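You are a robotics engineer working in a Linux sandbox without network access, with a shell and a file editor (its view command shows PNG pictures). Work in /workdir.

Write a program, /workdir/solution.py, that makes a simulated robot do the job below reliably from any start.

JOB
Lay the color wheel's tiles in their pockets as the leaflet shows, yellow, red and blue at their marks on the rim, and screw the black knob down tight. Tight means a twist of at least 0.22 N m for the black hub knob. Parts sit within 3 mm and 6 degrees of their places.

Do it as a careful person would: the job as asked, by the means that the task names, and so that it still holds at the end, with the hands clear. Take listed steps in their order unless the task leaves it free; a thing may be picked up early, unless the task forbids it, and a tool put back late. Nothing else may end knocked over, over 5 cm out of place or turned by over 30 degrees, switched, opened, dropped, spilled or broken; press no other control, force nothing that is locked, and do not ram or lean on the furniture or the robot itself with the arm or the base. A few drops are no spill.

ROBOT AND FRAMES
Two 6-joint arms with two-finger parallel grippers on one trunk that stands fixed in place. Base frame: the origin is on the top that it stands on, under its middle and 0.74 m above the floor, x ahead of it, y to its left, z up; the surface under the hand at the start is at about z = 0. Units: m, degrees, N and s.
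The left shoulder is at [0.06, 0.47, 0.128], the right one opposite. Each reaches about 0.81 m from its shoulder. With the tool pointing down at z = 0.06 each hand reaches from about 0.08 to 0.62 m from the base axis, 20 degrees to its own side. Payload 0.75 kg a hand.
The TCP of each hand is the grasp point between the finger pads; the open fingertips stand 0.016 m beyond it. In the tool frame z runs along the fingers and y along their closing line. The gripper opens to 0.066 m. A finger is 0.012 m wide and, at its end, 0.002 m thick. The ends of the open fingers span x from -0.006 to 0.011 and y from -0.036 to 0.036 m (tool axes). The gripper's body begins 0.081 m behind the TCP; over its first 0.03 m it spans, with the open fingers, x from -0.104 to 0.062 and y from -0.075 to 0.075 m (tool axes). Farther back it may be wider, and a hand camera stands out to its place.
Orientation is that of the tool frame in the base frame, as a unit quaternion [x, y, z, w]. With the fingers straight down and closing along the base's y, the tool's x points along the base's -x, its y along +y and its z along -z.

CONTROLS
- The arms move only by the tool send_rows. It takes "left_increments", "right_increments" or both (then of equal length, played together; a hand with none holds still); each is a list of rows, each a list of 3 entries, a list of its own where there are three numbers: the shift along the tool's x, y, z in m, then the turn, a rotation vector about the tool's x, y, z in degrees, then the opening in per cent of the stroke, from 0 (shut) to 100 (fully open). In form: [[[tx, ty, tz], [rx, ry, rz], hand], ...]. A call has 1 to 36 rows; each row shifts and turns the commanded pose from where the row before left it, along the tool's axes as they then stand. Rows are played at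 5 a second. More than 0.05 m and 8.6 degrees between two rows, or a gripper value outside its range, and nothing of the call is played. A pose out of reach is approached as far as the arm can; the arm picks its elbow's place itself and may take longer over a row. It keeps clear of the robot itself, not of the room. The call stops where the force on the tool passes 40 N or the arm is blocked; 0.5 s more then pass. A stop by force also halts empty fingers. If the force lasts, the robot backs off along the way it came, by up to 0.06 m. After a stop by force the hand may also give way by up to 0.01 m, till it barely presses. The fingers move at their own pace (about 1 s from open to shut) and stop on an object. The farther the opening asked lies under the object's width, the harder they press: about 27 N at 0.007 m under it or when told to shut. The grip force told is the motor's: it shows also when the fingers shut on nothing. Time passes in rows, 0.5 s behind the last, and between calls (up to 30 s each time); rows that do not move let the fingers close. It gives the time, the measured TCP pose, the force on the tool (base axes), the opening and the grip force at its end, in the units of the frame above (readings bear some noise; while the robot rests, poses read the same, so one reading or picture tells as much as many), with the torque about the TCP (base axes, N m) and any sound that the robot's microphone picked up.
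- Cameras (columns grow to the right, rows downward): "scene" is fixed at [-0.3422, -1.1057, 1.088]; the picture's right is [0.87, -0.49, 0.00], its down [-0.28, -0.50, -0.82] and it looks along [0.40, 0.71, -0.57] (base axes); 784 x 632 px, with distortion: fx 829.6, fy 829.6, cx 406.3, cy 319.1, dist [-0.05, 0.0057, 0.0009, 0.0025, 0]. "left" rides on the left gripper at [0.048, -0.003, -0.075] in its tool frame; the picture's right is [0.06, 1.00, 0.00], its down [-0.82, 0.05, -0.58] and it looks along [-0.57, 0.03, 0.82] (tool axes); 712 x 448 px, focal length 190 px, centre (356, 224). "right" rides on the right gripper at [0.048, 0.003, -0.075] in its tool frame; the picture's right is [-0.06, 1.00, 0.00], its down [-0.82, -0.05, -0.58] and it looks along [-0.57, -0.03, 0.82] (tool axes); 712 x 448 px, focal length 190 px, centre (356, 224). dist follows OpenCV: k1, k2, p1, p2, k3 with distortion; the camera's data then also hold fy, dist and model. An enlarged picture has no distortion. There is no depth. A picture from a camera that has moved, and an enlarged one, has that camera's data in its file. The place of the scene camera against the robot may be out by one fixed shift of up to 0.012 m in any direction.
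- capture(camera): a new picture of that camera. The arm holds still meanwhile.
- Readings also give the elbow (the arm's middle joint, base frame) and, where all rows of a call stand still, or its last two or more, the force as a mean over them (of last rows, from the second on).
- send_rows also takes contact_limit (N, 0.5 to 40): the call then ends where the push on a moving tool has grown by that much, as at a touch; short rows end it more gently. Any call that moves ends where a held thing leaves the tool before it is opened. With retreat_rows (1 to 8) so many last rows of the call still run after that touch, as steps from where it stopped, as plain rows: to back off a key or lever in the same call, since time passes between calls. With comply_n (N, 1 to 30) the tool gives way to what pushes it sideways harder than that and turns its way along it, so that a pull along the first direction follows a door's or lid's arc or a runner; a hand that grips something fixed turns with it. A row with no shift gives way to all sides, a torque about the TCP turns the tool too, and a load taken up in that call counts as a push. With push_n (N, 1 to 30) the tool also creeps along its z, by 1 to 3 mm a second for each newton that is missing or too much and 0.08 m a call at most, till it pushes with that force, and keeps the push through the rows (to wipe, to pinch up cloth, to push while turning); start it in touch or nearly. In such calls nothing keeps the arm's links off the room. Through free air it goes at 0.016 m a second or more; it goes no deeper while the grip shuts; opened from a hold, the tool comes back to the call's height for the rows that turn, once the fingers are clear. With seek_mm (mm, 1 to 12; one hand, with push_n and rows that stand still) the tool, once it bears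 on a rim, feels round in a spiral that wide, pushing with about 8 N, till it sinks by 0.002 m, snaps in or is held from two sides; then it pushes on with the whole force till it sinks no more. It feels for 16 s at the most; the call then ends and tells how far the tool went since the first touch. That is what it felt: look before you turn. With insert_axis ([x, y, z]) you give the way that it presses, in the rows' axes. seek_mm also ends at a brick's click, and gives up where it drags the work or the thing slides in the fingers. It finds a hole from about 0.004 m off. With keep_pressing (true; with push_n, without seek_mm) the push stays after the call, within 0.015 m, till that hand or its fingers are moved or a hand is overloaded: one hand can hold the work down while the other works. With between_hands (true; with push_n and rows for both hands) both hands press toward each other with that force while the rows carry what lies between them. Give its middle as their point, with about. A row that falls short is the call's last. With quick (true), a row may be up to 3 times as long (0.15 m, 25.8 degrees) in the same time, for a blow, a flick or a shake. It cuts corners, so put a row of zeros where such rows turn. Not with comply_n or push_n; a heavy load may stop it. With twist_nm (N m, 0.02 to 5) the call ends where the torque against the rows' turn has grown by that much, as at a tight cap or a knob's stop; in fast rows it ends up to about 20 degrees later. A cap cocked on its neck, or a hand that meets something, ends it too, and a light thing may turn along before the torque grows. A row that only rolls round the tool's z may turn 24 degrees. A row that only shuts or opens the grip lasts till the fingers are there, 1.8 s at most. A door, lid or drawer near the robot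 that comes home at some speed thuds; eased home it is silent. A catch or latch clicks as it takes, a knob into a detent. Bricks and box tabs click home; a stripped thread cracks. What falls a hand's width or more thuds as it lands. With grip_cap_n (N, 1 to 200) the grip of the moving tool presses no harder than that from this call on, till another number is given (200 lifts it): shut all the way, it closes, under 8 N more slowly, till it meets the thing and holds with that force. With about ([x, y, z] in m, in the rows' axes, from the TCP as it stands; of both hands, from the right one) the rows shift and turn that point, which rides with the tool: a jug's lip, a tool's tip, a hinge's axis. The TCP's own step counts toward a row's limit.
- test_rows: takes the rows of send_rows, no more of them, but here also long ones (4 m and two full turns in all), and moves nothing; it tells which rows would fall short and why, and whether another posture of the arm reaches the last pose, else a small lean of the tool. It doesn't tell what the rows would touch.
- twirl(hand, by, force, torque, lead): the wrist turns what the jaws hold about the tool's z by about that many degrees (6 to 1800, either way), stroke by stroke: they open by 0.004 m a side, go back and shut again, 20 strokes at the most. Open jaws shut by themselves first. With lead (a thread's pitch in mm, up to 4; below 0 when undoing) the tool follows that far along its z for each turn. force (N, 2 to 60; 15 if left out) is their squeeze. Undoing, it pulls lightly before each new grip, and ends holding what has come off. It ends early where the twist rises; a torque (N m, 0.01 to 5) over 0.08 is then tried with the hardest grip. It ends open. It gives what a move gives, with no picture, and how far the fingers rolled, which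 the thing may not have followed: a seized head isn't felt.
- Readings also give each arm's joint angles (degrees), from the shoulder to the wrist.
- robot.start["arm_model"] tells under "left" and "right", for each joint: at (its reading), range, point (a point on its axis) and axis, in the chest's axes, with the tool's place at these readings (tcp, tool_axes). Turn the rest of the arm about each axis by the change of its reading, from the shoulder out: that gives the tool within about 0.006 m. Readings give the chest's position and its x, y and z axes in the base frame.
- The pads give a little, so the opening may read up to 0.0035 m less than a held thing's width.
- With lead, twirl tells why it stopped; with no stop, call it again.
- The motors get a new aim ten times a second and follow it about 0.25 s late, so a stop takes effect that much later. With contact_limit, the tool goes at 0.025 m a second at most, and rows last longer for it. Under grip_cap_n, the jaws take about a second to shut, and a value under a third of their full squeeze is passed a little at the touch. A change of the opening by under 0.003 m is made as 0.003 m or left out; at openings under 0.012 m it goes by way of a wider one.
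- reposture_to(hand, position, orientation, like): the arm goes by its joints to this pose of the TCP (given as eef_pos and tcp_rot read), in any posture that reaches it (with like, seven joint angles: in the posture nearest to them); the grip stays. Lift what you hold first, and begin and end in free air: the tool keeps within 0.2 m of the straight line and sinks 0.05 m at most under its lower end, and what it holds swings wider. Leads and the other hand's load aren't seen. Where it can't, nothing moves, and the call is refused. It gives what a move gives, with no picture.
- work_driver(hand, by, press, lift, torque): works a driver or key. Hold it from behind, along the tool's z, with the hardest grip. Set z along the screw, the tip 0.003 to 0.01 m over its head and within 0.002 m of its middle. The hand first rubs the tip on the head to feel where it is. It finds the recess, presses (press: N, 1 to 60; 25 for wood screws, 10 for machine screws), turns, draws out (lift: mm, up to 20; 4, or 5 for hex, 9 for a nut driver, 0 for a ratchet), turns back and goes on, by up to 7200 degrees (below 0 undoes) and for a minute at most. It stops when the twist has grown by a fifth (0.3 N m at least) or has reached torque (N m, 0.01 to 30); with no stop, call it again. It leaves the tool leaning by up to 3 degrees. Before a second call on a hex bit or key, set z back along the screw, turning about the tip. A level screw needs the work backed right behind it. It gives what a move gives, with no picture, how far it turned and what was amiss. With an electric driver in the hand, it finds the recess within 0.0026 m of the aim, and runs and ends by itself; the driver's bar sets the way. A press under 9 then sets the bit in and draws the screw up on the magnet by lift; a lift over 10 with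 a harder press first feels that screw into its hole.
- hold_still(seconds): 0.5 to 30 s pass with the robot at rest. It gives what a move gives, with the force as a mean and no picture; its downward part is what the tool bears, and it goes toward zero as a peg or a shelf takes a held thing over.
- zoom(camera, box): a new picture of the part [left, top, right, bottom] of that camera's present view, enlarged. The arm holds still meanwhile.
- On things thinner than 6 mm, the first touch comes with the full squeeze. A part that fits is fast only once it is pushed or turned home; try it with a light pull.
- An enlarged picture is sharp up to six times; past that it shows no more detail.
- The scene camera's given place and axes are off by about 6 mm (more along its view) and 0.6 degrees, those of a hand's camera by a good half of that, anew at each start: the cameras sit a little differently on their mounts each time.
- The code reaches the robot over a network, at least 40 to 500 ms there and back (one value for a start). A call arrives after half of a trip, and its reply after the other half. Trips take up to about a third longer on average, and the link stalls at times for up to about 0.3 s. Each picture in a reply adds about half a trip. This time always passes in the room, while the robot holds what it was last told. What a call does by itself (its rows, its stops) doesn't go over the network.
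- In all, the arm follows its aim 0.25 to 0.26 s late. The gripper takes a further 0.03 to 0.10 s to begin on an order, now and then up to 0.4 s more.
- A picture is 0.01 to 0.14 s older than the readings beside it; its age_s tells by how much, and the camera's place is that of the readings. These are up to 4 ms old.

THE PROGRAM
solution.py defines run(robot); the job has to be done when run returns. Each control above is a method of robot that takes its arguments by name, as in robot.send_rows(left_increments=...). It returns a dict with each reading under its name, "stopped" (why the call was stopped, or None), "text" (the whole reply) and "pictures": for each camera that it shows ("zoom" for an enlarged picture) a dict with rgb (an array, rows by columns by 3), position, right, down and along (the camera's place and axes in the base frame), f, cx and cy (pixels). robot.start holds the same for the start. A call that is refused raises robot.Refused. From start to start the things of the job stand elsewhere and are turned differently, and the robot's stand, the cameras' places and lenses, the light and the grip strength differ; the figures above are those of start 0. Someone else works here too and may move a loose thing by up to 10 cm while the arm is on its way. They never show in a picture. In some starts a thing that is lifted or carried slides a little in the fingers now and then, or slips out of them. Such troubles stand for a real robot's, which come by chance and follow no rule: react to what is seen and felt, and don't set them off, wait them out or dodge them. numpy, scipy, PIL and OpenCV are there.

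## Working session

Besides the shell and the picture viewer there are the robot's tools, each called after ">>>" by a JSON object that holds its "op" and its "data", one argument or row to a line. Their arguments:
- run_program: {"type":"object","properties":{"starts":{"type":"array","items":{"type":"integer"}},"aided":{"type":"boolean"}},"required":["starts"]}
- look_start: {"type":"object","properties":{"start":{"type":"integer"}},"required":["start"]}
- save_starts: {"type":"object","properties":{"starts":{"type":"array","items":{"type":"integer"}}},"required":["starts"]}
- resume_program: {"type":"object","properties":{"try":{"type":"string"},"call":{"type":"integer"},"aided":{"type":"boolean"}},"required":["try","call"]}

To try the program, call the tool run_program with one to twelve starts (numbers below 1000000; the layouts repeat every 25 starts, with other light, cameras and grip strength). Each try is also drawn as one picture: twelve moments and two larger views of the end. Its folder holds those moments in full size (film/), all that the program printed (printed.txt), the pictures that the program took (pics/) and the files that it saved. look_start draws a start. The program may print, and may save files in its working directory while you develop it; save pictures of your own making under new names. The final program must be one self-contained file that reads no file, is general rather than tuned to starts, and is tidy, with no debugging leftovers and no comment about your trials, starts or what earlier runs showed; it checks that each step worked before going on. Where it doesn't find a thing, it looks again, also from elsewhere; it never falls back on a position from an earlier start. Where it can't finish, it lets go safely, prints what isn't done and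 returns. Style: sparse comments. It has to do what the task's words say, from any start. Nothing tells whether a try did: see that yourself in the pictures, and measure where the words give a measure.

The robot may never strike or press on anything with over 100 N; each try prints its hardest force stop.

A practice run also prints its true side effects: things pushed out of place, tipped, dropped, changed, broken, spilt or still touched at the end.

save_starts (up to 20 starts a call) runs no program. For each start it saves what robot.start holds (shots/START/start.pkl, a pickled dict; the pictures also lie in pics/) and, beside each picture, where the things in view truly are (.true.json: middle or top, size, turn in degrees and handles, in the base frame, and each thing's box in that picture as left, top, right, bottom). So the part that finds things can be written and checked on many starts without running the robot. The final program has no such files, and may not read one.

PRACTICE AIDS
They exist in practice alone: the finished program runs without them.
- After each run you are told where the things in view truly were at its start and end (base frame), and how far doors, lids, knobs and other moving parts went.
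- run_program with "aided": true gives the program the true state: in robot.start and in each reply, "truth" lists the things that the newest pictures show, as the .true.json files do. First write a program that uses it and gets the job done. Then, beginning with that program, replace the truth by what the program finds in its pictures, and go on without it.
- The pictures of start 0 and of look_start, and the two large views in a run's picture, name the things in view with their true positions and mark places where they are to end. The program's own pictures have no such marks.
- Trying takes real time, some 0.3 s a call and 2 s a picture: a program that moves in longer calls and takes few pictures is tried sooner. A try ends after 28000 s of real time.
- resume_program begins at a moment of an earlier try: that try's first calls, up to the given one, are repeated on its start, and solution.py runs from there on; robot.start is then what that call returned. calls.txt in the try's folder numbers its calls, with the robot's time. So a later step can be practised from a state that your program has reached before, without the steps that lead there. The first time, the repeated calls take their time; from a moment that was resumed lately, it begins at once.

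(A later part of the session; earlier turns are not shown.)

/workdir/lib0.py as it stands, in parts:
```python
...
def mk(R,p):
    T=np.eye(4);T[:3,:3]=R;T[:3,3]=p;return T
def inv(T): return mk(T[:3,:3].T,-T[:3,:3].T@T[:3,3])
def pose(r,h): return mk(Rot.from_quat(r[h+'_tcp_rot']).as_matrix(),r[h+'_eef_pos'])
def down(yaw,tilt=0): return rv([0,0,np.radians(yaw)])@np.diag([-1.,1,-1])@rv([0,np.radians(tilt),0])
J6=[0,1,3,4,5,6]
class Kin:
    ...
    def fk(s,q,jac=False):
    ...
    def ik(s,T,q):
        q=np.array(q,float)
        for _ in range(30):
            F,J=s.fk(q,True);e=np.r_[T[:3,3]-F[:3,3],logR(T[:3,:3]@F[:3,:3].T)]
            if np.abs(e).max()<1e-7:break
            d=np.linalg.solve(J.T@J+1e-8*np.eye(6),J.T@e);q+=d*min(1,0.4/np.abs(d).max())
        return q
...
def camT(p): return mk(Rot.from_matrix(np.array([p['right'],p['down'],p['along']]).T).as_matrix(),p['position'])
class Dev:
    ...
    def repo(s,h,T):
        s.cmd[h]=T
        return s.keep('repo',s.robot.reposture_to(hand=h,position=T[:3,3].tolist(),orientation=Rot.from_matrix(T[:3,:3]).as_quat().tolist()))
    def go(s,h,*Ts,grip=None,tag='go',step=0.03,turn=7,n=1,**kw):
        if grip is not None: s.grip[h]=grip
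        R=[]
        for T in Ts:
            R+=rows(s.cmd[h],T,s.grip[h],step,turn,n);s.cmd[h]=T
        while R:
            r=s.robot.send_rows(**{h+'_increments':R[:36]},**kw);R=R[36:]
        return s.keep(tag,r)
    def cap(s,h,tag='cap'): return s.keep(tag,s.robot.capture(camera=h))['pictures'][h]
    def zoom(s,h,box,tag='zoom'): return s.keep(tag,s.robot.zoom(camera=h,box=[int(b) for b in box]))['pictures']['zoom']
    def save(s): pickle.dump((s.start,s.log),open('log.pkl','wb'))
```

```bash
cd /workdir; python3 -c "import matplotlib; print(matplotlib.__version__)"; cat > ana1.py <<'E'
from lib0 import *
import sys
for run in sys.argv[1:]:
    st,log=pickle.load(open(f'runs/{run}/log.pkl','rb'))
    K=Kin(st,'left');h='left'
    print(run)
    for i,e in enumerate(log[1:]):
        r=e['r'];qr=np.radians(r[h+'_joint angles'])[J6]
        qc=K.ik(e['cmd'][h],qr);qm=K.ik(pose(r,h),qr)
        F,J=K.fk(qm,True);tau=J.T@np.r_[r[h+'_force'],r[h+'_ft_torque']]
        if i<41 or e['tag']!='rand' and i%3==0 and run==sys.argv[1]: print('%5s'%e['tag'],np.degrees(qc).round(1),np.degrees(qm-qc).round(2),tau.round(2),((pose(r,h)-e['cmd'][h])[:3,3]*1000).round(1))
E
python3 ana1.py 006_start7 006_start3
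```

```text
006_start7
 repo [45.4 22.1 84.1  0.  73.8 45.4] [-0.24  0.3   0.17  0.08  0.1  -0.72] [ 0.14 -0.86 -0.56  0.04  0.06 -0.04] [ 0.2  2.1 -3.2]
sweep [46.1 21.4 83.4  1.  74.8 46.4] [-0.28  0.97  0.75 -0.3   0.13 -0.31] [-0.1   0.4   0.68 -0.11  0.38 -0.05] [ -0.8   5.5 -11.4]
sweep [46.8 20.7 82.7  2.  75.8 47.4] [-0.33  1.58  0.95 -0.17  0.23 -0.14] [ 0.19  1.09  0.69 -0.06 -0.07 -0.06] [ -1.7   6.4 -17.3]
sweep [47.5 20.  82.   3.  76.8 48.4] [-0.31  1.97  0.56 -0.25  0.32 -0.25] [-0.11  1.42  0.62 -0.2  -0.26 -0.11] [ -0.3   5.2 -18.5]
sweep [47.2 20.4 82.3  2.5 76.3 47.9] [0.03 1.45 0.12 0.13 0.19 0.26] [ 0.14 -0.21 -1.95  0.17 -1.35  0.06] [ -1.6   0.6 -12.2]
sweep [46.8 20.7 82.7  2.  75.8 47.4] [0.36 1.03 0.14 0.03 0.2  0.41] [ 0.18 -0.55 -1.12  0.18 -0.51  0.1 ] [-3.3 -0.9 -8.8]
sweep [46.5 21.1 83.   1.5 75.3 46.9] [ 0.38  0.72  0.25  0.02 -0.1   0.23] [ 0.12 -0.66 -1.46  0.2  -0.74  0.09] [-3.  -1.3 -7. ]
sweep [46.1 21.4 83.4  1.  74.8 46.4] [ 0.38  0.44  0.05 -0.07  0.13  0.53] [ 0.41 -1.06 -0.91  0.3  -0.1   0.09] [-2.6 -1.3 -3.7]
sweep [45.8 21.8 83.7  0.5 74.3 45.9] [ 0.4   0.57 -0.09  0.18  0.19  0.3 ] [ 0.4  -1.02 -0.84  0.33 -0.07  0.11] [-3.1 -2.3 -4.1]
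sweep [45.4 22.1 84.1  0.  73.8 45.4] [ 0.16  0.46 -0.13  0.35  0.48  0.29] [ 0.36 -1.33 -1.06  0.29 -0.11  0.12] [-2.6 -0.8 -3. ]
sweep [45.1 22.5 84.4 -0.5 73.3 44.9] [ 0.23  0.18  0.39  0.33 -0.28  0.2 ] [ 0.4  -1.12 -0.79  0.29 -0.04  0.08] [-2.8 -1.3 -3.4]
sweep [44.7 22.8 84.8 -1.  72.8 44.4] [0.18 0.54 0.02 0.23 0.1  0.25] [ 0.29 -0.46 -0.02  0.24  0.27  0.09] [-2.1 -1.  -4.3]
sweep [44.4 23.2 85.1 -1.5 72.3 43.9] [0.32 0.47 0.06 0.13 0.16 0.62] [ 0.38 -1.21 -1.02  0.24 -0.15  0.08] [-2.9 -1.3 -4. ]
sweep [44.  23.5 85.5 -2.  71.8 43.4] [0.21 0.43 0.01 0.43 0.2  0.28] [ 0.5  -0.58 -0.67  0.33 -0.17  0.09] [-2.9 -1.5 -3.5]
sweep [43.3 24.2 86.2 -3.  70.8 42.4] [ 0.14  0.3   0.48  0.34 -0.13  0.13] [-0.03 -1.03 -0.6   0.08  0.04  0.06] [-3.3  0.1 -4.8]
sweep [43.7 23.9 85.8 -2.5 71.3 42.9] [-0.25  0.7   0.85 -0.18 -0.04 -0.31] [ 0.04  0.36  1.61 -0.06  0.95 -0.08] [-1.9  5.4 -9.6]
sweep [44.  23.5 85.5 -2.  71.8 43.4] [-0.29  1.11  1.1  -0.15 -0.15 -0.34] [ 0.11  1.25  1.5  -0.05  0.46 -0.12] [ -2.6   6.4 -14.1]
sweep [44.4 23.2 85.1 -1.5 72.3 43.9] [-0.17  1.46  1.09 -0.35 -0.17  0.09] [-0.43  0.97  1.1  -0.32  0.29 -0.12] [ -2.8   6.2 -16.7]
sweep [44.7 22.8 84.8 -1.  72.8 44.4] [-0.27  1.72  1.33 -0.24 -0.23 -0.37] [-0.25  1.42  0.6  -0.24 -0.3  -0.08] [ -3.3   7.4 -20. ]
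sweep [45.1 22.5 84.4 -0.5 73.3 44.9] [-0.21  1.92  1.03 -0.37 -0.07 -0.25] [ 0.14  1.39  0.9  -0.04 -0.04 -0.11] [ -2.5   6.6 -20.2]
sweep [45.4 22.1 84.1  0.  73.8 45.4] [-0.29  1.77  1.16 -0.08 -0.25 -0.27] [-0.2   1.92  0.95 -0.23 -0.25 -0.12] [ -2.5   6.2 -19.7]
sweep [45.8 21.8 83.7  0.5 74.3 45.9] [-0.11  1.76  1.12 -0.38 -0.17 -0.06] [-0.13  1.17  0.63 -0.15 -0.15 -0.09] [ -2.7   5.8 -19.5]
sweep [46.1 21.4 83.4  1.  74.8 46.4] [-0.41  1.8   1.04 -0.03 -0.11 -0.3 ] [-0.35  1.8   1.02 -0.32 -0.13 -0.1 ] [ -1.5   6.4 -19.4]
sweep [46.5 21.1 83.   1.5 75.3 46.9] [-0.13  1.88  0.97 -0.35 -0.08 -0.32] [-0.22  1.61  1.04 -0.2  -0.05 -0.06] [ -2.    5.3 -19.7]
sweep [46.8 20.7 82.7  2.  75.8 47.4] [-0.31  1.97  0.97  0.   -0.01 -0.3 ] [-0.    1.35  0.56 -0.15 -0.28 -0.08] [ -1.8   5.5 -20.4]
 rand [45.8 21.5 82.8 -1.9 75.1 47. ] [ 0.35  1.19  0.78  0.29  0.04 -0.01] [-0.01  0.7   0.25  0.11 -0.08  0.07] [ -5.8   0.5 -13.4]
 rand [45.7 22.8 84.2  1.8 75.1 43.4] [ 0.32  0.2   0.13 -0.47 -0.01  0.65] [ 0.31 -0.67 -0.68  0.08 -0.16  0.03] [-1.2 -0.1 -2.3]
 rand [46.4 20.8 84.7 -1.3 75.3 45.5] [-0.21  1.81  0.11  0.08 -0.02 -0.07] [-0.12 -0.22 -2.34 -0.05 -1.66 -0.05] [  0.    2.  -14.7]
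 rand [44.9 21.9 82.8 -1.5 74.5 46. ] [ 0.37  0.43  1.33  0.08 -0.01 -0.38] [ 0.35  0.76  1.83  0.16  1.06 -0.08] [ -7.    2.4 -10.2]
 rand [45.8 21.8 85.5  2.  74.6 46. ] [-0.33  0.63  0.14 -0.12 -0.09 -0.1 ] [-0.48 -0.7  -1.16 -0.26 -0.58 -0.02] [ 1.6  2.6 -5.6]
 rand [46.  21.8 83.1  0.9 73.9 44.6] [-0.34  0.57  0.91  0.13  0.23  0.32] [-0.    1.09  2.34  0.1   1.2   0.09] [-2.2  5.5 -9.2]
 rand [45.4 23.2 85.3 -0.5 74.1 44.7] [ 0.26  0.52 -0.27  0.16  0.16  0.36] [-0.69 -1.05 -0.96 -0.17 -0.29  0.15] [-1.5 -2.1 -2.7]
 rand [45.7 21.7 83.8  1.6 72.7 45.9] [-0.06  1.8   0.98 -0.1   0.43 -0.38] [ 0.31  1.04  0.4  -0.03 -0.13 -0.13] [ -4.6   5.8 -19.3]
 rand [44.3 23.1 84.9 -1.  75.3 43.6] [ 0.21  0.44  0.15  0.38 -0.03 -0.03] [ 0.16 -0.67 -0.8   0.17 -0.3   0.1 ] [-2.8 -1.4 -4.2]
 rand [45.  21.1 84.   1.2 72.7 43.6] [-0.35  1.78  1.   -0.43  0.33  0.18] [ 0.31  1.36  1.08  0.08  0.2  -0.02] [ -1.9   7.9 -19.3]
 rand [45.2 21.3 83.   0.4 73.  46.1] [-0.35  1.6   0.96  0.19  0.07 -0.54] [ 0.09  1.55  1.45  0.04  0.38 -0.06] [ -2.4   5.5 -17.8]
 rand [44.6 23.4 83.7 -1.5 74.3 47.1] [ 0.16  0.58  0.22  0.09 -0.05 -0.35] [ 0.21 -0.29  0.74  0.11  0.64 -0.04] [-2.  -0.2 -5.7]
 rand [45.3 23.4 84.1 -0.3 74.3 47.4] [-0.34  0.66  0.23 -0.25 -0.12 -0.27] [-0.11 -0.79 -1.34 -0.15 -0.57 -0.11] [ 1.6  3.3 -6.3]
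 rand [46.7 22.  84.8  0.  73.9 46.5] [-0.25  2.02 -0.14  0.1   0.31  0.41] [-0.15 -0.13 -2.41 -0.11 -1.71  0.05] [ -0.    2.3 -15.2]
 hold [46.7 22.  84.8  0.  73.9 46.5] [-0.2   1.79  0.12  0.09  0.11  0.24] [-0.2   0.31 -1.48 -0.06 -1.22  0.09] [ -0.6   2.4 -14.7]
 repo [ 32.3 -17.5 138.    0.   59.5  32.2] [ 0.28  1.03 -0.23  0.08  0.38  0.01] [ 0.06 -0.11 -1.55  0.14 -0.86  0.06] [-1.4 -0.7 -3. ]
sweep [ 33.7 -18.9 136.6   2.   61.5  34.2] [-0.43  0.77  0.93 -0.19 -0.16 -0.54] [ 0.04  0.79  1.02 -0.16  0.01 -0.1 ] [-3.3  4.9 -7.3]
sweep [ 33.7 -18.9 136.6   2.   61.5  34.2] [ 0.21  0.03  0.09  0.27  0.16 -0.08] [ 0.16 -0.52 -1.18  0.31 -0.29  0.09] [-1.8 -0.8 -0.5]
sweep [ 32.6 -17.9 137.7   0.5  60.   32.7] [ 0.46  0.06 -0.04 -0.02  0.18  0.41] [ 0.03 -0.46 -0.7   0.2  -0.02  0.11] [-1.3 -1.2 -0.1]
sweep [ 31.6 -16.8 138.7  -1.   58.5  31.2] [ 0.46 -0.18  0.08 -0.1   0.15  0.53] [ 0.01 -0.53 -0.61  0.18  0.05  0.12] [-1.5 -0.8  0.4]
sweep [ 30.2 -15.4 140.1  -3.   56.5  29.2] [ 0.21 -0.07 -0.05  0.31  0.33 -0.15] [ 0.33 -0.47 -0.87  0.44 -0.18  0.11] [-1.5 -1.1  0.5]
sweep [ 31.2 -16.5 139.1  -1.5  58.   30.7] [-0.41  0.72  0.87 -0.16 -0.03 -0.32] [-0.16  0.87  0.95 -0.36 -0.1  -0.15] [-4.3  4.9 -6.5]
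sweep [ 32.3 -17.5 138.    0.   59.5  32.2] [-0.05  0.78  0.83 -0.24  0.   -0.27] [-0.12  0.75  0.71 -0.26 -0.15 -0.08] [-4.5  3.9 -6.7]
sweep [ 33.3 -18.6 137.    1.5  61.   33.7] [-0.49  0.94  0.68  0.02  0.17 -0.42] [-0.25  0.78  1.1  -0.38  0.02 -0.08] [-3.5  4.5 -6.8]
sweep [66.9 41.8 48.6  1.  89.2 67.2] [-0.13  1.22  1.11 -0.27 -0.13  0.  ] [ 0.11  1.38  1.91 -0.05  1.13 -0.04] [  0.4   4.7 -17.4]
sweep [68.  40.7 47.6  2.5 90.7 68.7] [0.35 1.81 0.52 0.05 0.02 0.52] [-0.17 -0.35 -1.57  0.02 -1.4   0.07] [ -4.    0.9 -19.9]
sweep [66.9 41.8 48.6  1.  89.2 67.2] [ 0.2   0.71  0.97  0.39 -0.45  0.21] [ 0.15 -1.1  -1.73  0.18 -1.13  0.12] [ -3.9   0.8 -11.8]
sweep [65.9 42.8 49.7 -0.5 87.7 65.7] [ 0.38  0.17  1.    0.02 -0.58  0.44] [ 0.18 -0.98 -0.86  0.15 -0.29  0.09] [-4.1  0.2 -6.8]
sweep [64.8 43.9 50.7 -2.  86.2 64.2] [ 0.41  0.51  0.19  0.08 -0.11  0.48] [ 0.38 -0.83 -0.66  0.24 -0.18  0.12] [-4.2 -1.1 -5.8]
sweep [64.8 43.9 50.7 -2.  86.2 64.2] [-0.33  1.72  0.22 -0.18  0.16 -0.57] [-0.67  0.78  0.78 -0.36  0.32 -0.09] [  2.    4.5 -17.4]
sweep [65.9 42.8 49.7 -0.5 87.7 65.7] [-0.18  2.15  1.31 -0.29 -0.25  0.02] [-0.28  1.99  0.77 -0.16 -0.39 -0.08] [  0.1   6.6 -27.1]
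sweep [66.9 41.8 48.6  1.  89.2 67.2] [-0.31  2.02  1.2  -0.12 -0.2  -0.18] [-0.24  1.79  0.96 -0.2  -0.06 -0.09] [  1.2   5.7 -25.4]
006_start3
 repo [45.4 22.1 84.1  0.  73.8 45.4] [0.19 0.28 0.22 0.01 0.15 0.07] [ 0.02 -1.24 -0.8   0.08 -0.02  0.08] [-2.3  0.2 -3.3]
sweep [46.1 21.4 83.4  1.  74.8 46.4] [-0.29  1.17  0.73 -0.3   0.27 -0.43] [-0.15  0.87  1.25 -0.22  0.46 -0.11] [ -1.1   5.9 -12.9]
sweep [46.8 20.7 82.7  2.  75.8 47.4] [-0.01  1.87  0.89 -0.42 -0.07 -0.22] [-0.32  1.58  0.78 -0.25 -0.23 -0.08] [ -2.1   4.4 -19.3]
sweep [47.5 20.  82.   3.  76.8 48.4] [-0.28  1.81  0.89 -0.35 -0.23 -0.68] [ 0.28  1.6   0.84 -0.03 -0.19 -0.1 ] [  0.    5.  -18.9]
sweep [47.2 20.4 82.4  2.5 76.3 47.9] [ 0.12  1.45  0.44 -0.02  0.21 -0.09] [-0.09  0.7   0.8  -0.    0.19  0.02] [ -2.8   1.7 -13.8]
sweep [46.8 20.7 82.7  2.  75.8 47.4] [ 0.18  1.02  0.43  0.2  -0.09  0.29] [ 0.24 -0.12 -1.11  0.26 -0.74  0.12] [ -2.9   0.  -10.2]
sweep [46.5 21.1 83.1  1.5 75.3 46.9] [ 0.2   0.73  0.41  0.28 -0.19  0.09] [ 0.21 -0.44 -1.02  0.21 -0.5   0.09] [-2.9 -0.6 -7.8]
sweep [46.1 21.4 83.4  1.  74.8 46.4] [ 0.23  0.35  0.35  0.27 -0.09  0.51] [ 0.04 -0.31 -0.35  0.09 -0.03  0.08] [-3.  -0.8 -4.5]
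sweep [45.8 21.8 83.8  0.5 74.3 45.9] [0.32 0.53 0.1  0.19 0.2  0.44] [-0.01 -0.79 -0.12  0.12  0.35  0.12] [-3.3 -1.2 -4.8]
sweep [45.4 22.1 84.1  0.  73.8 45.4] [ 0.18  0.2   0.4   0.34 -0.12  0.19] [ 0.5  -1.11 -0.44  0.33  0.16  0.12] [-3.  -0.6 -3.6]
sweep [45.1 22.5 84.5 -0.5 73.3 44.9] [ 0.37  0.53  0.26 -0.08  0.07  0.7 ] [0.29 0.1  0.58 0.24 0.34 0.07] [-3.2 -0.6 -5.5]
sweep [44.7 22.8 84.8 -1.  72.8 44.4] [ 0.25  0.34  0.37  0.23 -0.22  0.33] [ 0.   -0.68 -0.58  0.16 -0.06  0.13] [-2.9 -1.  -4.5]
sweep [44.4 23.2 85.2 -1.5 72.3 43.9] [ 0.21  0.24  0.53  0.2  -0.17  0.27] [-0.05 -1.22 -1.03  0.1  -0.16  0.12] [-3.3 -0.1 -4.5]
sweep [44.  23.5 85.5 -2.  71.8 43.4] [0.32 0.37 0.42 0.09 0.   0.39] [-0.02 -1.18 -0.99  0.11 -0.11  0.09] [-3.7 -0.3 -5. ]
sweep [43.3 24.2 86.2 -3.  70.8 42.4] [0.1  0.28 0.37 0.34 0.01 0.2 ] [ 0.18 -0.9  -0.74  0.2  -0.09  0.12] [-3.   0.2 -4.1]
sweep [43.7 23.9 85.9 -2.5 71.3 42.9] [-0.25  0.63  0.79 -0.08 -0.47 -0.33] [-0.12 -0.04 -0.5  -0.16 -0.34 -0.07] [-0.8  3.8 -8.8]
sweep [44.  23.5 85.5 -2.  71.8 43.4] [-0.38  0.98  1.07  0.02 -0.32 -0.49] [ 0.14  0.97  1.65 -0.03  0.71 -0.11] [ -1.9   5.9 -13. ]
sweep [44.4 23.2 85.2 -1.5 72.3 43.9] [-0.22  1.28  1.07 -0.19  0.02 -0.14] [ 0.41  1.12  1.38  0.04  0.45 -0.12] [ -3.2   6.4 -15.2]
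sweep [44.7 22.8 84.8 -1.  72.8 44.4] [-0.26  1.44  1.16 -0.06 -0.42 -0.3 ] [ 0.12  1.   -0.45 -0.05 -0.77 -0.09] [ -2.5   5.6 -17. ]
sweep [45.1 22.5 84.5 -0.5 73.3 44.9] [-0.31  1.61  1.18 -0.03 -0.4  -0.34] [ 0.06  1.45  0.69 -0.15 -0.21 -0.15] [ -2.3   5.9 -18.6]
sweep [45.4 22.1 84.1  0.  73.8 45.4] [-0.13  1.75  0.84 -0.24 -0.08 -0.17] [ 0.06  1.19  0.15 -0.07 -0.4  -0.06] [ -2.3   4.9 -18. ]
sweep [45.8 21.8 83.8  0.5 74.3 45.9] [-0.33  1.81  1.09 -0.05 -0.18 -0.38] [ 0.25  1.9   1.09 -0.02 -0.14 -0.12] [ -2.1   6.1 -19.7]
sweep [46.1 21.4 83.4  1.  74.8 46.4] [-0.26  1.75  0.94 -0.12 -0.03 -0.58] [-0.46  1.41  0.87 -0.29 -0.09 -0.08] [ -1.9   5.6 -18.5]
sweep [46.5 21.1 83.1  1.5 75.3 46.9] [-0.3   1.54  1.18 -0.19 -0.29 -0.42] [ 0.16  1.46  0.63 -0.02 -0.26 -0.05] [ -1.5   6.  -18.1]
sweep [46.8 20.7 82.7  2.  75.8 47.4] [-0.37  1.84  0.86 -0.17  0.07 -0.31] [ 0.18  1.12  0.45 -0.06 -0.25 -0.13] [ -0.8   6.  -18.9]
 rand [45.8 21.5 82.9 -1.9 75.  47. ] [ 0.25  1.09  0.59  0.29  0.34 -0.01] [ 0.16  0.4   0.58  0.15  0.25 -0.03] [ -5.2   1.1 -11.6]
 rand [45.7 22.7 84.3  1.8 75.1 43.4] [ 0.25  0.18  0.45 -0.22 -0.23  0.62] [ 0.02 -0.57 -0.24  0.05  0.12  0.08] [-2.   0.3 -3.7]
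 rand [46.4 20.8 84.8 -1.3 75.2 45.5] [-0.41  1.67  0.28  0.4   0.11 -0.47] [-0.01  0.21 -1.84  0.01 -1.53 -0.06] [ -0.5   3.2 -14.4]
 rand [44.9 21.9 82.8 -1.5 74.5 46. ] [ 0.06  0.5   0.93  0.16  0.24 -0.49] [-0.5   0.48  1.87 -0.25  1.21 -0.08] [-4.7  3.2 -8.7]
 rand [45.8 21.8 85.5  2.  74.5 46. ] [-0.19  0.65 -0.06 -0.45  0.09 -0.21] [-0.1  -0.98 -1.59 -0.12 -0.71 -0.12] [ 1.9  2.4 -4.8]
 rand [46.  21.8 83.1  0.9 73.9 44.6] [-0.19  0.66  0.75 -0.04  0.46  0.75] [0.16 1.24 2.   0.16 0.95 0.07] [-2.7  5.1 -9.1]
 rand [45.4 23.2 85.4 -0.5 74.1 44.7] [ 0.11  0.41 -0.24  0.41  0.15  0.14] [ 0.17 -0.79 -0.55  0.15 -0.08  0.08] [-1.3 -1.8 -2. ]
 rand [45.7 21.6 83.8  1.6 72.7 45.9] [-0.16  2.02  0.36 -0.19  0.75 -0.22] [-0.14  1.15  0.47 -0.18 -0.12 -0.1 ] [ -2.5   5.2 -18. ]
 rand [44.3 23.  84.9 -1.  75.3 43.6] [ 0.3   0.53  0.37  0.24 -0.5   0.56] [ 0.31 -0.87 -1.1   0.26 -0.45  0.11] [-2.6 -1.8 -6. ]
 rand [45.  21.1 84.   1.2 72.7 43.6] [-0.12  1.95  0.82 -0.35  0.25  0.28] [-0.02  1.24  0.77 -0.03  0.03  0.05] [ -2.7   5.6 -19.8]
 rand [45.2 21.3 83.   0.4 73.  46.1] [-0.26  1.75  1.01  0.19 -0.14 -0.56] [-0.33  1.58  0.63 -0.11 -0.25 -0.03] [ -2.7   4.7 -19.3]
 rand [44.6 23.3 83.8 -1.5 74.3 47.1] [ 0.35  0.24  0.56  0.17 -0.3  -0.41] [-0.1  -1.12 -0.85 -0.09 -0.08 -0.06] [-3.7 -1.  -4.7]
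 rand [45.3 23.4 84.1 -0.3 74.3 47.4] [-0.19  0.33  0.51 -0.16 -0.16 -0.25] [-0.05 -0.73 -0.52 -0.16 -0.07 -0.11] [-0.2  3.  -5.1]
 rand [46.7 22.  84.9  0.  73.9 46.5] [-0.23  1.7   0.15  0.09  0.02  0.32] [ 0.38  0.11 -1.97  0.16 -1.52  0.07] [ -0.2   2.4 -14.1]
 hold [46.7 22.  84.9  0.  73.9 46.5] [-0.2   1.56  0.25  0.09  0.05  0.35] [-0.32 -0.25 -1.49 -0.14 -1.01  0.07] [ -0.8   2.6 -13.5]
 repo [ 32.3 -17.6 138.1   0.   59.5  32.2] [ 0.11  0.94 -0.15  0.08  0.39 -0.16] [ 0.25  0.1  -0.99  0.21 -0.67  0.05] [-1.4  0.1 -3. ]Traceback (most recent call last):
  File "<string>", line 1, in <module>
    import matplotlib; print(matplotlib.__version__)
    ^^^^^^^^^^^^^^^^^
ModuleNotFoundError: No module named 'matplotlib'
```

```bash
cd /workdir; cat > exp.py <<'E'
def px(p,X):
    c=inv(camT(p))@np.r_[X,1];return np.array([p['cx'],p['cy']])+p['f']*c[:2]/c[2]
def run(robot):
    d=Dev(robot);h='left';K=d.kin[h]
    rng=np.random.default_rng(0)
    d.repo('right',mk(down(0),[0.25,-0.35,0.25]))
    d.repo(h,mk(down(0),[0.33,0.145,0.10]))
    def closeup(X,half,tag):
        p=d.cap(h,tag);u=px(p,X)
        u=np.clip(u,[half*1.59,half],[712-half*1.59,448-half])
        d.zoom(h,[u[0]-half*1.59,u[1]-half,u[0]+half*1.59,u[1]+half],tag+'z')
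    d.go(h,mk(down(180-50),[0.30,0.145,0.10]))
    d.go(h,mk(down(170,-35),[0.30,0.145,0.10]))
    for g in (100,70,40,20,0):
        d.go(h,d.cmd[h],grip=g,n=3)
        d.cap(h,'fing');d.zoom(h,[267,140,445,252],'fingz')
    d.go(h,mk(down(130),[0.30,0.145,0.10]),grip=100)
    for p,yaw in (([0.36,0.145,0.08],120),([0.38,0.22,0.07],90),([0.44,0.18,0.07],60),([0.45,0.145,0.07],20),([0.42,0.08,0.07],-30),([0.38,0.05,0.07],-80),([0.32,0.1,0.07],-110),([0.39,0.145,0.16],0),([0.39,0.145,0.25],0),([0.30,0.2,0.07],0),([0.36,0.145,0.075],0)):
        d.go(h,mk(down(yaw),p),tag='go');d.cap(h,'board');d.zoom(h,[178,0,534,224],'boardz')
    closeup([0.38,0.145,0.03],40,'stud')
    d.go(h,mk(down(0,-35),[0.36,0.145,0.07]));closeup([0.38,0.145,0.03],40,'stud');closeup([0.33,0.145,0.02],40,'stud')
    d.go(h,mk(down(0),[0.30,0.145,0.10]),mk(down(-70),[0.20,0.20,0.09]),mk(down(-70),[0.18,0.20,0.05]));closeup([0.2,0.145,0.02],55,'knob')
    d.go(h,mk(down(-70),[0.17,0.25,0.04]));closeup([0.2,0.145,0.02],40,'knob')
    d.go(h,mk(down(-70),[0.17,0.25,0.10]),mk(down(-70),[0.22,0.10,0.09]));closeup([0.2,0.145,0.02],55,'knob')
    d.go(h,mk(down(0),[0.25,0.3,0.10]))
    for X in ([0.363,0.352,0.008],[0.349,0.488,0.008],[0.27,0.483,0.008]):
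        for off,yaw in (([0.02,0,0.06],0),([-0.04,0,0.05],0),([0,0.03,0.05],-70)):
            d.go(h,mk(down(yaw),np.add(X,off)));closeup(X,75 if X[0]>0.3 else 45,'tile')
    d.save()
E
cat lib0.py exp.py > solution.py
```

```text
(no output)
```

>>> {"op": "run_program", "data": {
  "starts": [7]
}}

```text
start 7: the program ran to its end; ended at 89 s after 97 calls; force stops 2, the hardest at 40 N; side effects: none; picture: runs/007_start7/film.png
truly, at the start (base frame, m): round wheel board middle [0.38, 0.145, 0.023], turned -90.0 degrees; light yellow tile middle [0.185, 0.399, 0.012], turned -72.0 degrees; light orange tile middle [0.262, -0.059, 0.012], turned -113.0 degrees; light red tile middle [0.206, -0.212, 0.012], turned 2.0 degrees; light purple tile middle [0.257, 0.369, 0.012], turned -89.0 degrees; light blue tile middle [0.263, -0.136, 0.012], turned -62.0 degrees; light green tile middle [0.27, 0.483, 0.012], turned 178.0 degrees; bright yellow tile middle [0.45, 0.348, 0.012], turned -77.0 degrees; bright orange tile middle [0.523, -0.128, 0.012], turned -57.0 degrees; bright red tile middle [0.363, 0.352, 0.012], turned -98.0 degrees; bright purple tile middle [0.329, -0.074, 0.012], turned -89.0 degrees; bright blue tile middle [0.517, 0.363, 0.012], turned -88.0 degrees; bright green tile middle [0.441, -0.052, 0.012], turned -101.0 degrees; dark yellow tile middle [0.422, -0.18, 0.012], turned -90.0 degrees; dark orange tile middle [0.349, 0.488, 0.012], turned -90.0 degrees; dark red tile middle [0.547, 0.483, 0.012], turned -177.0 degrees
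truly, at the end (base frame, m): round wheel board middle [0.381, 0.146, 0.023], turned -92.0 degrees; light yellow tile middle [0.185, 0.399, 0.012], turned -72.0 degrees; light orange tile middle [0.262, -0.059, 0.012], turned -113.0 degrees; light red tile middle [0.206, -0.212, 0.012], turned 2.0 degrees; light purple tile middle [0.257, 0.369, 0.012], turned -89.0 degrees; light blue tile middle [0.263, -0.136, 0.012], turned -62.0 degrees; light green tile middle [0.27, 0.483, 0.012], turned 178.0 degrees; bright yellow tile middle [0.45, 0.348, 0.012], turned -77.0 degrees; bright orange tile middle [0.523, -0.128, 0.012], turned -57.0 degrees; bright red tile middle [0.363, 0.352, 0.012], turned -98.0 degrees; bright purple tile middle [0.329, -0.074, 0.012], turned -89.0 degrees; bright blue tile middle [0.517, 0.363, 0.012], turned -88.0 degrees; bright green tile middle [0.441, -0.052, 0.012], turned -101.0 degrees; dark yellow tile middle [0.422, -0.18, 0.012], turned -90.0 degrees; dark orange tile middle [0.349, 0.488, 0.012], turned -90.0 degrees; dark purple tile middle [0.602, -0.24, 0.012], turned -171.0 degrees
```

```bash
cd /workdir; cat > ana2.py <<'E'
from lib0 import *
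import sys
st,log=pickle.load(open(f'runs/{sys.argv[1]}/log.pkl','rb'))
h='left'
for i,e in enumerate(log):
    r=e['r']
    if e['tag'] in('go','repo') and h in e['cmd']: print(i,e['cmd'][h][:3,3],r[h+'_eef_pos'],r[h+'_joint angles'],r[h+'_force'],r['stopped'],r[h+'_width'])
    else: print(i,e['tag'],end='; ')
E
python3 ana2.py 007_start7
```

```text
0 repo; 1 [0.33  0.145 0.1  ] [0.3306, 0.1468, 0.0972] [50.0, 16.2, 0.0, 93.7, 0.1, 70.5, 49.6] [-0.1, -0.2, 2.1] None 0.0661
2 [0.3   0.145 0.1  ] [0.3024, 0.1481, 0.0887] [52.9, 14.3, 0.0, 98.4, 0.3, 68.9, 175.0] [4.0, -5.4, -0.2] None 0.0661
3 [0.3   0.145 0.1  ] [0.3004, 0.1497, 0.0887] [52.9, 14.3, 0.0, 98.4, 0.6, 69.6, 175.3] [-0.4, -0.8, -1.3] None 0.0661
4 [0.3   0.145 0.1  ] [0.3005, 0.1497, 0.0889] [52.8, 14.3, 0.0, 98.4, 0.6, 69.6, 175.3] [0.3, -0.1, -1.5] None 0.0661
5 fing; 6 fingz; 7 [0.3   0.145 0.1  ] [0.2996, 0.1497, 0.0895] [52.7, 14.3, 0.0, 98.3, 1.1, 69.9, 175.3] [-3.1, 1.4, -0.8] None 0.0458
8 fing; 9 fingz; 10 [0.3   0.145 0.1  ] [0.3007, 0.1503, 0.0899] [52.7, 14.3, 0.0, 98.2, 0.8, 69.9, 175.3] [0.2, 0.7, -1.4] None 0.0259
11 fing; 12 fingz; 13 [0.3   0.145 0.1  ] [0.3006, 0.1495, 0.0901] [52.7, 14.2, 0.0, 98.2, 0.9, 69.8, 175.3] [-0.7, -0.4, -0.8] None 0.0129
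14 fing; 15 fingz; 16 [0.3   0.145 0.1  ] [0.3006, 0.1496, 0.0903] [52.6, 14.2, 0.0, 98.2, 0.9, 69.9, 175.3] [-0.4, 1.6, -1.6] None 0.0
17 fing; 18 fingz; 19 [0.3   0.145 0.1  ] [0.3008, 0.1463, 0.0898] [51.5, -1.7, 0.0, 126.6, 9.6, 23.1, 127.2] [2.9, -5.6, -0.3] None 0.0661
20 [0.36  0.145 0.08 ] [0.3403, 0.1051, 0.1074] [50.6, 5.8, 0.0, 113.2, 9.1, 28.4, 117.7] [-3.4, 3.6, 0.0] None 0.0661
21 board; 22 boardz; 23 [0.38 0.22 0.07] [0.41, 0.1366, 0.1004] [39.3, 11.1, 0.0, 107.4, 20.0, 31.9, 68.9] [-4.9, 2.9, 0.0] None 0.0661
24 board; 25 boardz; 26 [0.44 0.18 0.07] [0.4205, 0.0783, 0.137] [44.6, 16.4, 0.0, 91.9, 11.7, 40.3, 52.1] [-5.3, 4.8, -1.8] None 0.0661
27 board; 28 boardz; 29 [0.45  0.145 0.07 ] [0.4016, 0.0504, 0.1468] [49.0, 17.3, 0.0, 88.6, 7.3, 42.2, 19.3] [-4.3, 5.8, -0.8] None 0.0661
30 board; 31 boardz; 32 [0.42 0.08 0.07] [0.3372, 0.0219, 0.131] [58.2, 15.6, 0.0, 94.1, 0.0, 38.2, -17.7] [4.4, -7.0, 0.2] None 0.0661
33 board; 34 boardz; 35 [0.38 0.05 0.07] [0.2921, 0.0262, 0.1143] [63.7, 12.3, 0.0, 102.5, -5.9, 33.2, -58.2] [2.8, -7.1, -1.5] None 0.0661
36 board; 37 boardz; 38 [0.32 0.1  0.07] [0.2876, 0.0905, 0.0793] [59.4, 5.9, 0.0, 119.2, -2.3, 22.5, -94.9] [2.6, -6.8, -1.1] None 0.0661
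39 board; 40 boardz; 41 [0.39  0.145 0.16 ] [0.3355, 0.1234, 0.1787] [49.2, -1.8, 0.0, 107.5, 7.4, 43.1, -2.2] [-0.7, 0.3, -4.4] None 0.0661
42 board; 43 boardz; 44 [0.39  0.145 0.25 ] [0.3102, 0.1647, 0.2556] [47.6, -13.1, 0.0, 104.8, 7.3, 56.8, -1.8] [0.3, 0.5, -4.1] None 0.0661
45 board; 46 boardz; 47 [0.3  0.2  0.07] [0.3518, 0.1691, 0.0669] [41.4, 3.9, 0.0, 125.4, 28.2, 20.5, -29.6] [0.4, -1.6, 4.1] None 0.0661
48 board; 49 boardz; 50 [0.36  0.145 0.075] [0.346, 0.1066, 0.103] [49.8, 6.7, 0.0, 113.0, 10.0, 28.0, -4.3] [-3.5, 4.7, 0.0] None 0.0661
51 board; 52 boardz; 53 stud; 54 studz; 55 [0.36  0.145 0.07 ] [0.3489, 0.1014, 0.0972] [50.9, 5.5, 0.0, 123.6, 35.8, 3.9, -29.4] [5.1, -5.0, -2.6] None 0.0661
56 stud; 57 studz; 58 stud; 59 studz; 60 [0.18 0.2  0.05] [0.2711, 0.2584, 0.0405] [39.6, -5.9, 0.0, 137.6, 14.1, 35.9, -88.2] [0.9, -0.3, 2.3] None 0.0661
61 knob; 62 knobz; 63 [0.17 0.25 0.04] [0.2948, 0.2767, 0.0343] [32.0, -4.1, 0.0, 137.7, 20.5, 34.4, -104.8] [-17.1, -3.0, 30.9] None 0.0655
64 knob; 65 knobz; 66 [0.22 0.1  0.09] [0.2183, 0.18, 0.0923] [59.3, -7.6, 0.0, 127.1, 4.6, 46.1, -61.1] [-1.7, 4.1, -1.0] None 0.0661
67 knob; 68 knobz; 69 [0.25 0.3  0.1 ] [0.3819, 0.2882, 0.0872] [23.2, 2.6, 0.0, 116.2, 14.7, 52.9, -33.0] [-5.0, 1.5, -1.3] None 0.0661
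70 [0.383 0.352 0.068] [0.5156, 0.2274, 0.0814] [23.6, 28.8, 0.0, 78.3, 13.0, 64.3, -28.6] [-6.4, 3.5, -0.5] None 0.0661
71 tile; 72 tilez; 73 [0.323 0.352 0.058] [0.4779, 0.2598, 0.0522] [21.7, 22.8, 0.0, 94.1, 14.5, 56.0, -33.2] [7.5, -3.6, -2.3] None 0.0661
74 tile; 75 tilez; 76 [0.363 0.382 0.058] [0.522, 0.249, 0.0636] [20.9, 29.5, 0.0, 80.5, 13.7, 62.1, -102.1] [-8.5, 2.8, 1.2] None 0.0661
77 tile; 78 tilez; 79 [0.369 0.488 0.068] [0.5661, 0.2524, 0.0697] [17.5, 40.2, 0.0, 60.9, 16.6, 75.2, -48.0] [6.3, -3.4, 3.7] stopped in row 10 (left hand): the force on the tool passed its limit at 40 N (the readings are from after the stop); the commanded pose is now the measured one 0.0655
80 tile; 81 tilez; 82 [0.309 0.488 0.058] [0.5383, 0.3044, 0.0397] [12.8, 33.7, 0.0, 78.4, 17.5, 66.3, -55.5] [9.4, -3.6, -1.8] None 0.0658
83 tile; 84 tilez; 85 [0.349 0.518 0.058] [0.5523, 0.2989, 0.054] [13.1, 37.5, 0.0, 68.8, 16.7, 74.2, -95.0] [6.1, -0.7, 0.6] stopped in row 8 (left hand): the force on the tool passed its limit at 40 N (the readings are from after the stop); the commanded pose is now the measured one 0.0619
86 tile; 87 tilez; 88 [0.29  0.483 0.068] [0.4876, 0.3074, 0.059] [13.9, 24.7, 0.0, 89.8, 17.6, 66.0, -26.9] [7.8, -1.2, -1.6] None 0.0655
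89 tile; 90 tilez; 91 [0.23  0.483 0.058] [0.4357, 0.3326, 0.0463] [12.1, 16.5, 0.0, 105.9, 18.9, 58.9, -31.4] [6.3, -2.5, -0.6] None 0.0655
92 tile; 93 tilez; 94 [0.27  0.513 0.058] [0.4828, 0.3353, 0.0483] [10.5, 23.5, 0.0, 94.1, 18.0, 63.6, -100.6] [-7.4, 1.0, -0.1] None 0.0655
95 tile; 96 tilez; 
```

View /workdir/runs/007_start7/film.png

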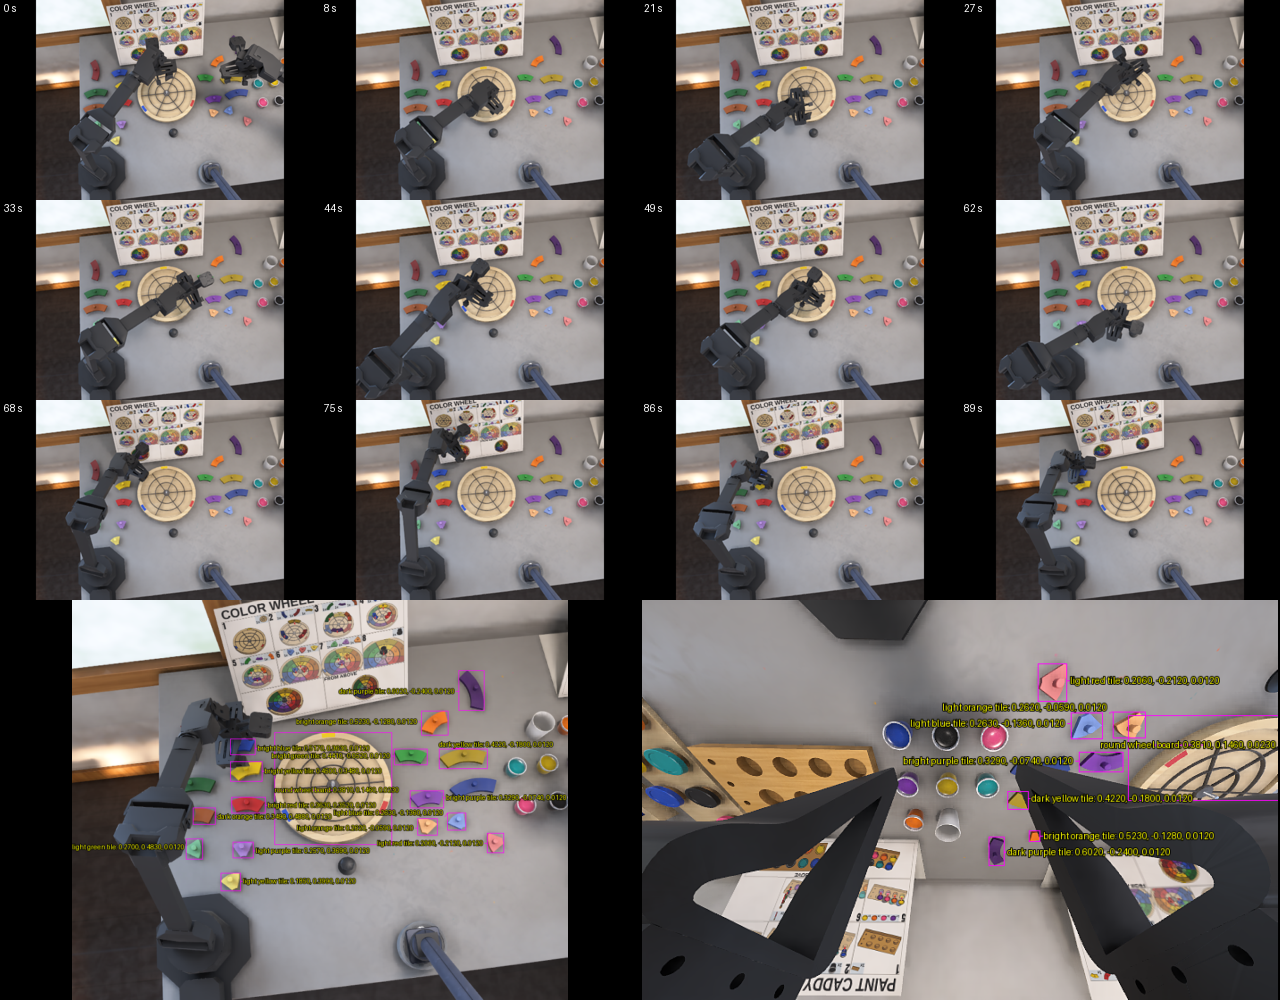

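```bash
cd /workdir; python3 - <<'E'
from lib0 import *
st,log=pickle.load(open('runs/007_start7/log.pkl','rb'))
for i in (2,3,79):
    r=log[i]['r'];print(i,[l for l in r['text'].split('\n') if not l.startswith(('right_','left_','chest'))],[k for k in r if not k.startswith(('right_','left_','chest'))])
E
sed -i 's/down(180-50)/down(90)/; /down(170,-35)/d; s/d.go(h,mk(down(130),\[0.30,0.145,0.10\]),grip=100)/d.go(h,d.cmd[h],grip=100,n=3)/; s/0.08\],120)/0.08],115)/' exp.py; sed -i 's/d.go(h,mk(down(90),\[0.30,0.145,0.10\]))/d.go(h,mk(down(0),[0.15,0.2,0.16]))/; s/d.go(h,d.cmd\[h\],grip=100,n=3)/d.go(h,mk(down(0),[0.3,0.145,0.12]),grip=100)/' exp.py; cat exp.py | sed -n 5,22p; cat lib0.py exp.py > solution.py
```

```text
2 ['time_s: 7.7', 'left hand out of reach, approached as far as the arm can: row 19 (row 19: joint 6 at its end (1 is at the shoulder); short by 0.003 m and 7.0 degrees)', "left joints allow a turn about the tool's z of: [350.0, 0.0]"] ['stopped', 'text', 'time_s', 'left hand out of reach, approached as far as the arm can', "left joints allow a turn about the tool's z of", 'pictures']
3 ['time_s: 8.6', 'left hand out of reach, approached as far as the arm can: row 1 (row 1: joint 6 at its end (1 is at the shoulder); short by 0.001 m and 6.0 degrees)', "left joints allow a turn about the tool's z of: [350.0, 0.0]"] ['stopped', 'text', 'time_s', 'left hand out of reach, approached as far as the arm can', "left joints allow a turn about the tool's z of", 'pictures']
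79 ['time_s: 75.1', "left joints allow a turn about the tool's z of: [120.0, -220.0]", 'stops so far: 1, the hardest at 40 N', 'stopped in row 10 (left hand): the force on the tool passed its limit at 40 N (the readings are from after the stop); the commanded pose is now the measured one'] ['stopped', 'text', 'time_s', "left joints allow a turn about the tool's z of", 'stops so far', 'stopped in row 10 (left hand)', 'pictures']
    rng=np.random.default_rng(0)
    d.repo('right',mk(down(0),[0.25,-0.35,0.25]))
    d.repo(h,mk(down(0),[0.33,0.145,0.10]))
    def closeup(X,half,tag):
        p=d.cap(h,tag);u=px(p,X)
        u=np.clip(u,[half*1.59,half],[712-half*1.59,448-half])
        d.zoom(h,[u[0]-half*1.59,u[1]-half,u[0]+half*1.59,u[1]+half],tag+'z')
    d.go(h,mk(down(0),[0.15,0.2,0.16]))
    for g in (100,70,40,20,0):
        d.go(h,d.cmd[h],grip=g,n=3)
        d.cap(h,'fing');d.zoom(h,[267,140,445,252],'fingz')
    d.go(h,mk(down(0),[0.3,0.145,0.12]),grip=100)
    for p,yaw in (([0.36,0.145,0.08],115),([0.38,0.22,0.07],90),([0.44,0.18,0.07],60),([0.45,0.145,0.07],20),([0.42,0.08,0.07],-30),([0.38,0.05,0.07],-80),([0.32,0.1,0.07],-110),([0.39,0.145,0.16],0),([0.39,0.145,0.25],0),([0.30,0.2,0.07],0),([0.36,0.145,0.075],0)):
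        d.go(h,mk(down(yaw),p),tag='go');d.cap(h,'board');d.zoom(h,[178,0,534,224],'boardz')
    closeup([0.38,0.145,0.03],40,'stud')
    d.go(h,mk(down(0,-35),[0.36,0.145,0.07]));closeup([0.38,0.145,0.03],40,'stud');closeup([0.33,0.145,0.02],40,'stud')
    d.go(h,mk(down(0),[0.30,0.145,0.10]),mk(down(-70),[0.20,0.20,0.09]),mk(down(-70),[0.18,0.20,0.05]));closeup([0.2,0.145,0.02],55,'knob')
    d.go(h,mk(down(-70),[0.17,0.25,0.04]));closeup([0.2,0.145,0.02],40,'knob')
```

>>> {"op": "run_program", "data": {
  "starts": [7]
}}

```text
start 7: the program ran to its end; ended at 89 s after 96 calls; force stops 0; side effects: none; picture: runs/008_start7/film.png
truly, at the start (base frame, m): round wheel board middle [0.38, 0.145, 0.023], turned -90.0 degrees; light yellow tile middle [0.185, 0.399, 0.012], turned -72.0 degrees; light orange tile middle [0.262, -0.059, 0.012], turned -113.0 degrees; light red tile middle [0.206, -0.212, 0.012], turned 2.0 degrees; light purple tile middle [0.257, 0.369, 0.012], turned -89.0 degrees; light blue tile middle [0.263, -0.136, 0.012], turned -62.0 degrees; light green tile middle [0.27, 0.483, 0.012], turned 178.0 degrees; bright yellow tile middle [0.45, 0.348, 0.012], turned -77.0 degrees; bright orange tile middle [0.523, -0.128, 0.012], turned -57.0 degrees; bright red tile middle [0.363, 0.352, 0.012], turned -98.0 degrees; bright purple tile middle [0.329, -0.074, 0.012], turned -89.0 degrees; bright blue tile middle [0.517, 0.363, 0.012], turned -88.0 degrees; bright green tile middle [0.441, -0.052, 0.012], turned -101.0 degrees; dark yellow tile middle [0.422, -0.18, 0.012], turned -90.0 degrees; dark orange tile middle [0.349, 0.488, 0.012], turned -90.0 degrees; dark red tile middle [0.547, 0.483, 0.012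], turned -177.0 degrees
truly, at the end (base frame, m): round wheel board middle [0.38, 0.145, 0.023], turned -90.0 degrees; light yellow tile middle [0.185, 0.399, 0.012], turned -72.0 degrees; light orange tile middle [0.262, -0.059, 0.012], turned -113.0 degrees; light red tile middle [0.206, -0.212, 0.012], turned 2.0 degrees; light purple tile middle [0.257, 0.369, 0.012], turned -89.0 degrees; light blue tile middle [0.263, -0.136, 0.012], turned -62.0 degrees; light green tile middle [0.27, 0.483, 0.012], turned 178.0 degrees; bright yellow tile middle [0.45, 0.348, 0.012], turned -77.0 degrees; bright orange tile middle [0.523, -0.128, 0.012], turned -57.0 degrees; bright red tile middle [0.363, 0.352, 0.012], turned -98.0 degrees; bright purple tile middle [0.329, -0.074, 0.012], turned -89.0 degrees; bright blue tile middle [0.517, 0.363, 0.012], turned -88.0 degrees; bright green tile middle [0.441, -0.052, 0.012], turned -101.0 degrees; dark yellow tile middle [0.422, -0.18, 0.012], turned -90.0 degrees; dark orange tile middle [0.349, 0.488, 0.012], turned -90.0 degrees; dark red tile middle [0.547, 0.483, 0.012], turned -177.0 degrees
```

```bash
cd /workdir; cat > show.py <<'E'
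from lib0 import *
import sys
def load(run): return pickle.load(open(f'runs/{run}/log.pkl','rb'))
def pic(e): return list(e['r']['pictures'].values())[0]
def sheet(ims,name,cols=2,labels=None,scale=1):
    ims=[np.ascontiguousarray(i[:,:,::-1]) for i in ims]
    h,w=ims[0].shape[:2];h=int(h*scale);w=int(w*scale)
    ims=[cv2.resize(i,(w,h),interpolation=cv2.INTER_AREA) if i.shape[:2]!=(h,w) else i for i in ims]
    if labels:
        for i,l in zip(ims,labels): cv2.putText(i,str(l),(5,20),0,0.6,(0,255,255),2)
    while len(ims)%cols: ims.append(np.zeros_like(ims[0]))
    cv2.imwrite(f'tmp/{name}.png',np.vstack([np.hstack(ims[i:i+cols]) for i in range(0,len(ims),cols)]))
E
python3 - <<'E'
from show import *
st,log=load('008_start7')
def S(tags,name,gam=1,**k):
    I=[i for i,e in enumerate(log) if e['tag'] in tags];print(I)
    sheet([((pic(log[i])['rgb']/255.)**gam*255).astype(np.uint8) for i in I],name,labels=I,**k)
S(['studz','knobz'],'a',0.7)
S(['fingz'],'b',0.6)
S(['tilez'],'c',cols=3,scale=.85)
E
```

```text
[53, 56, 58, 61, 64, 67]
[5, 8, 11, 14, 17]
[71, 74, 77, 80, 83, 86, 89, 92, 95]
```

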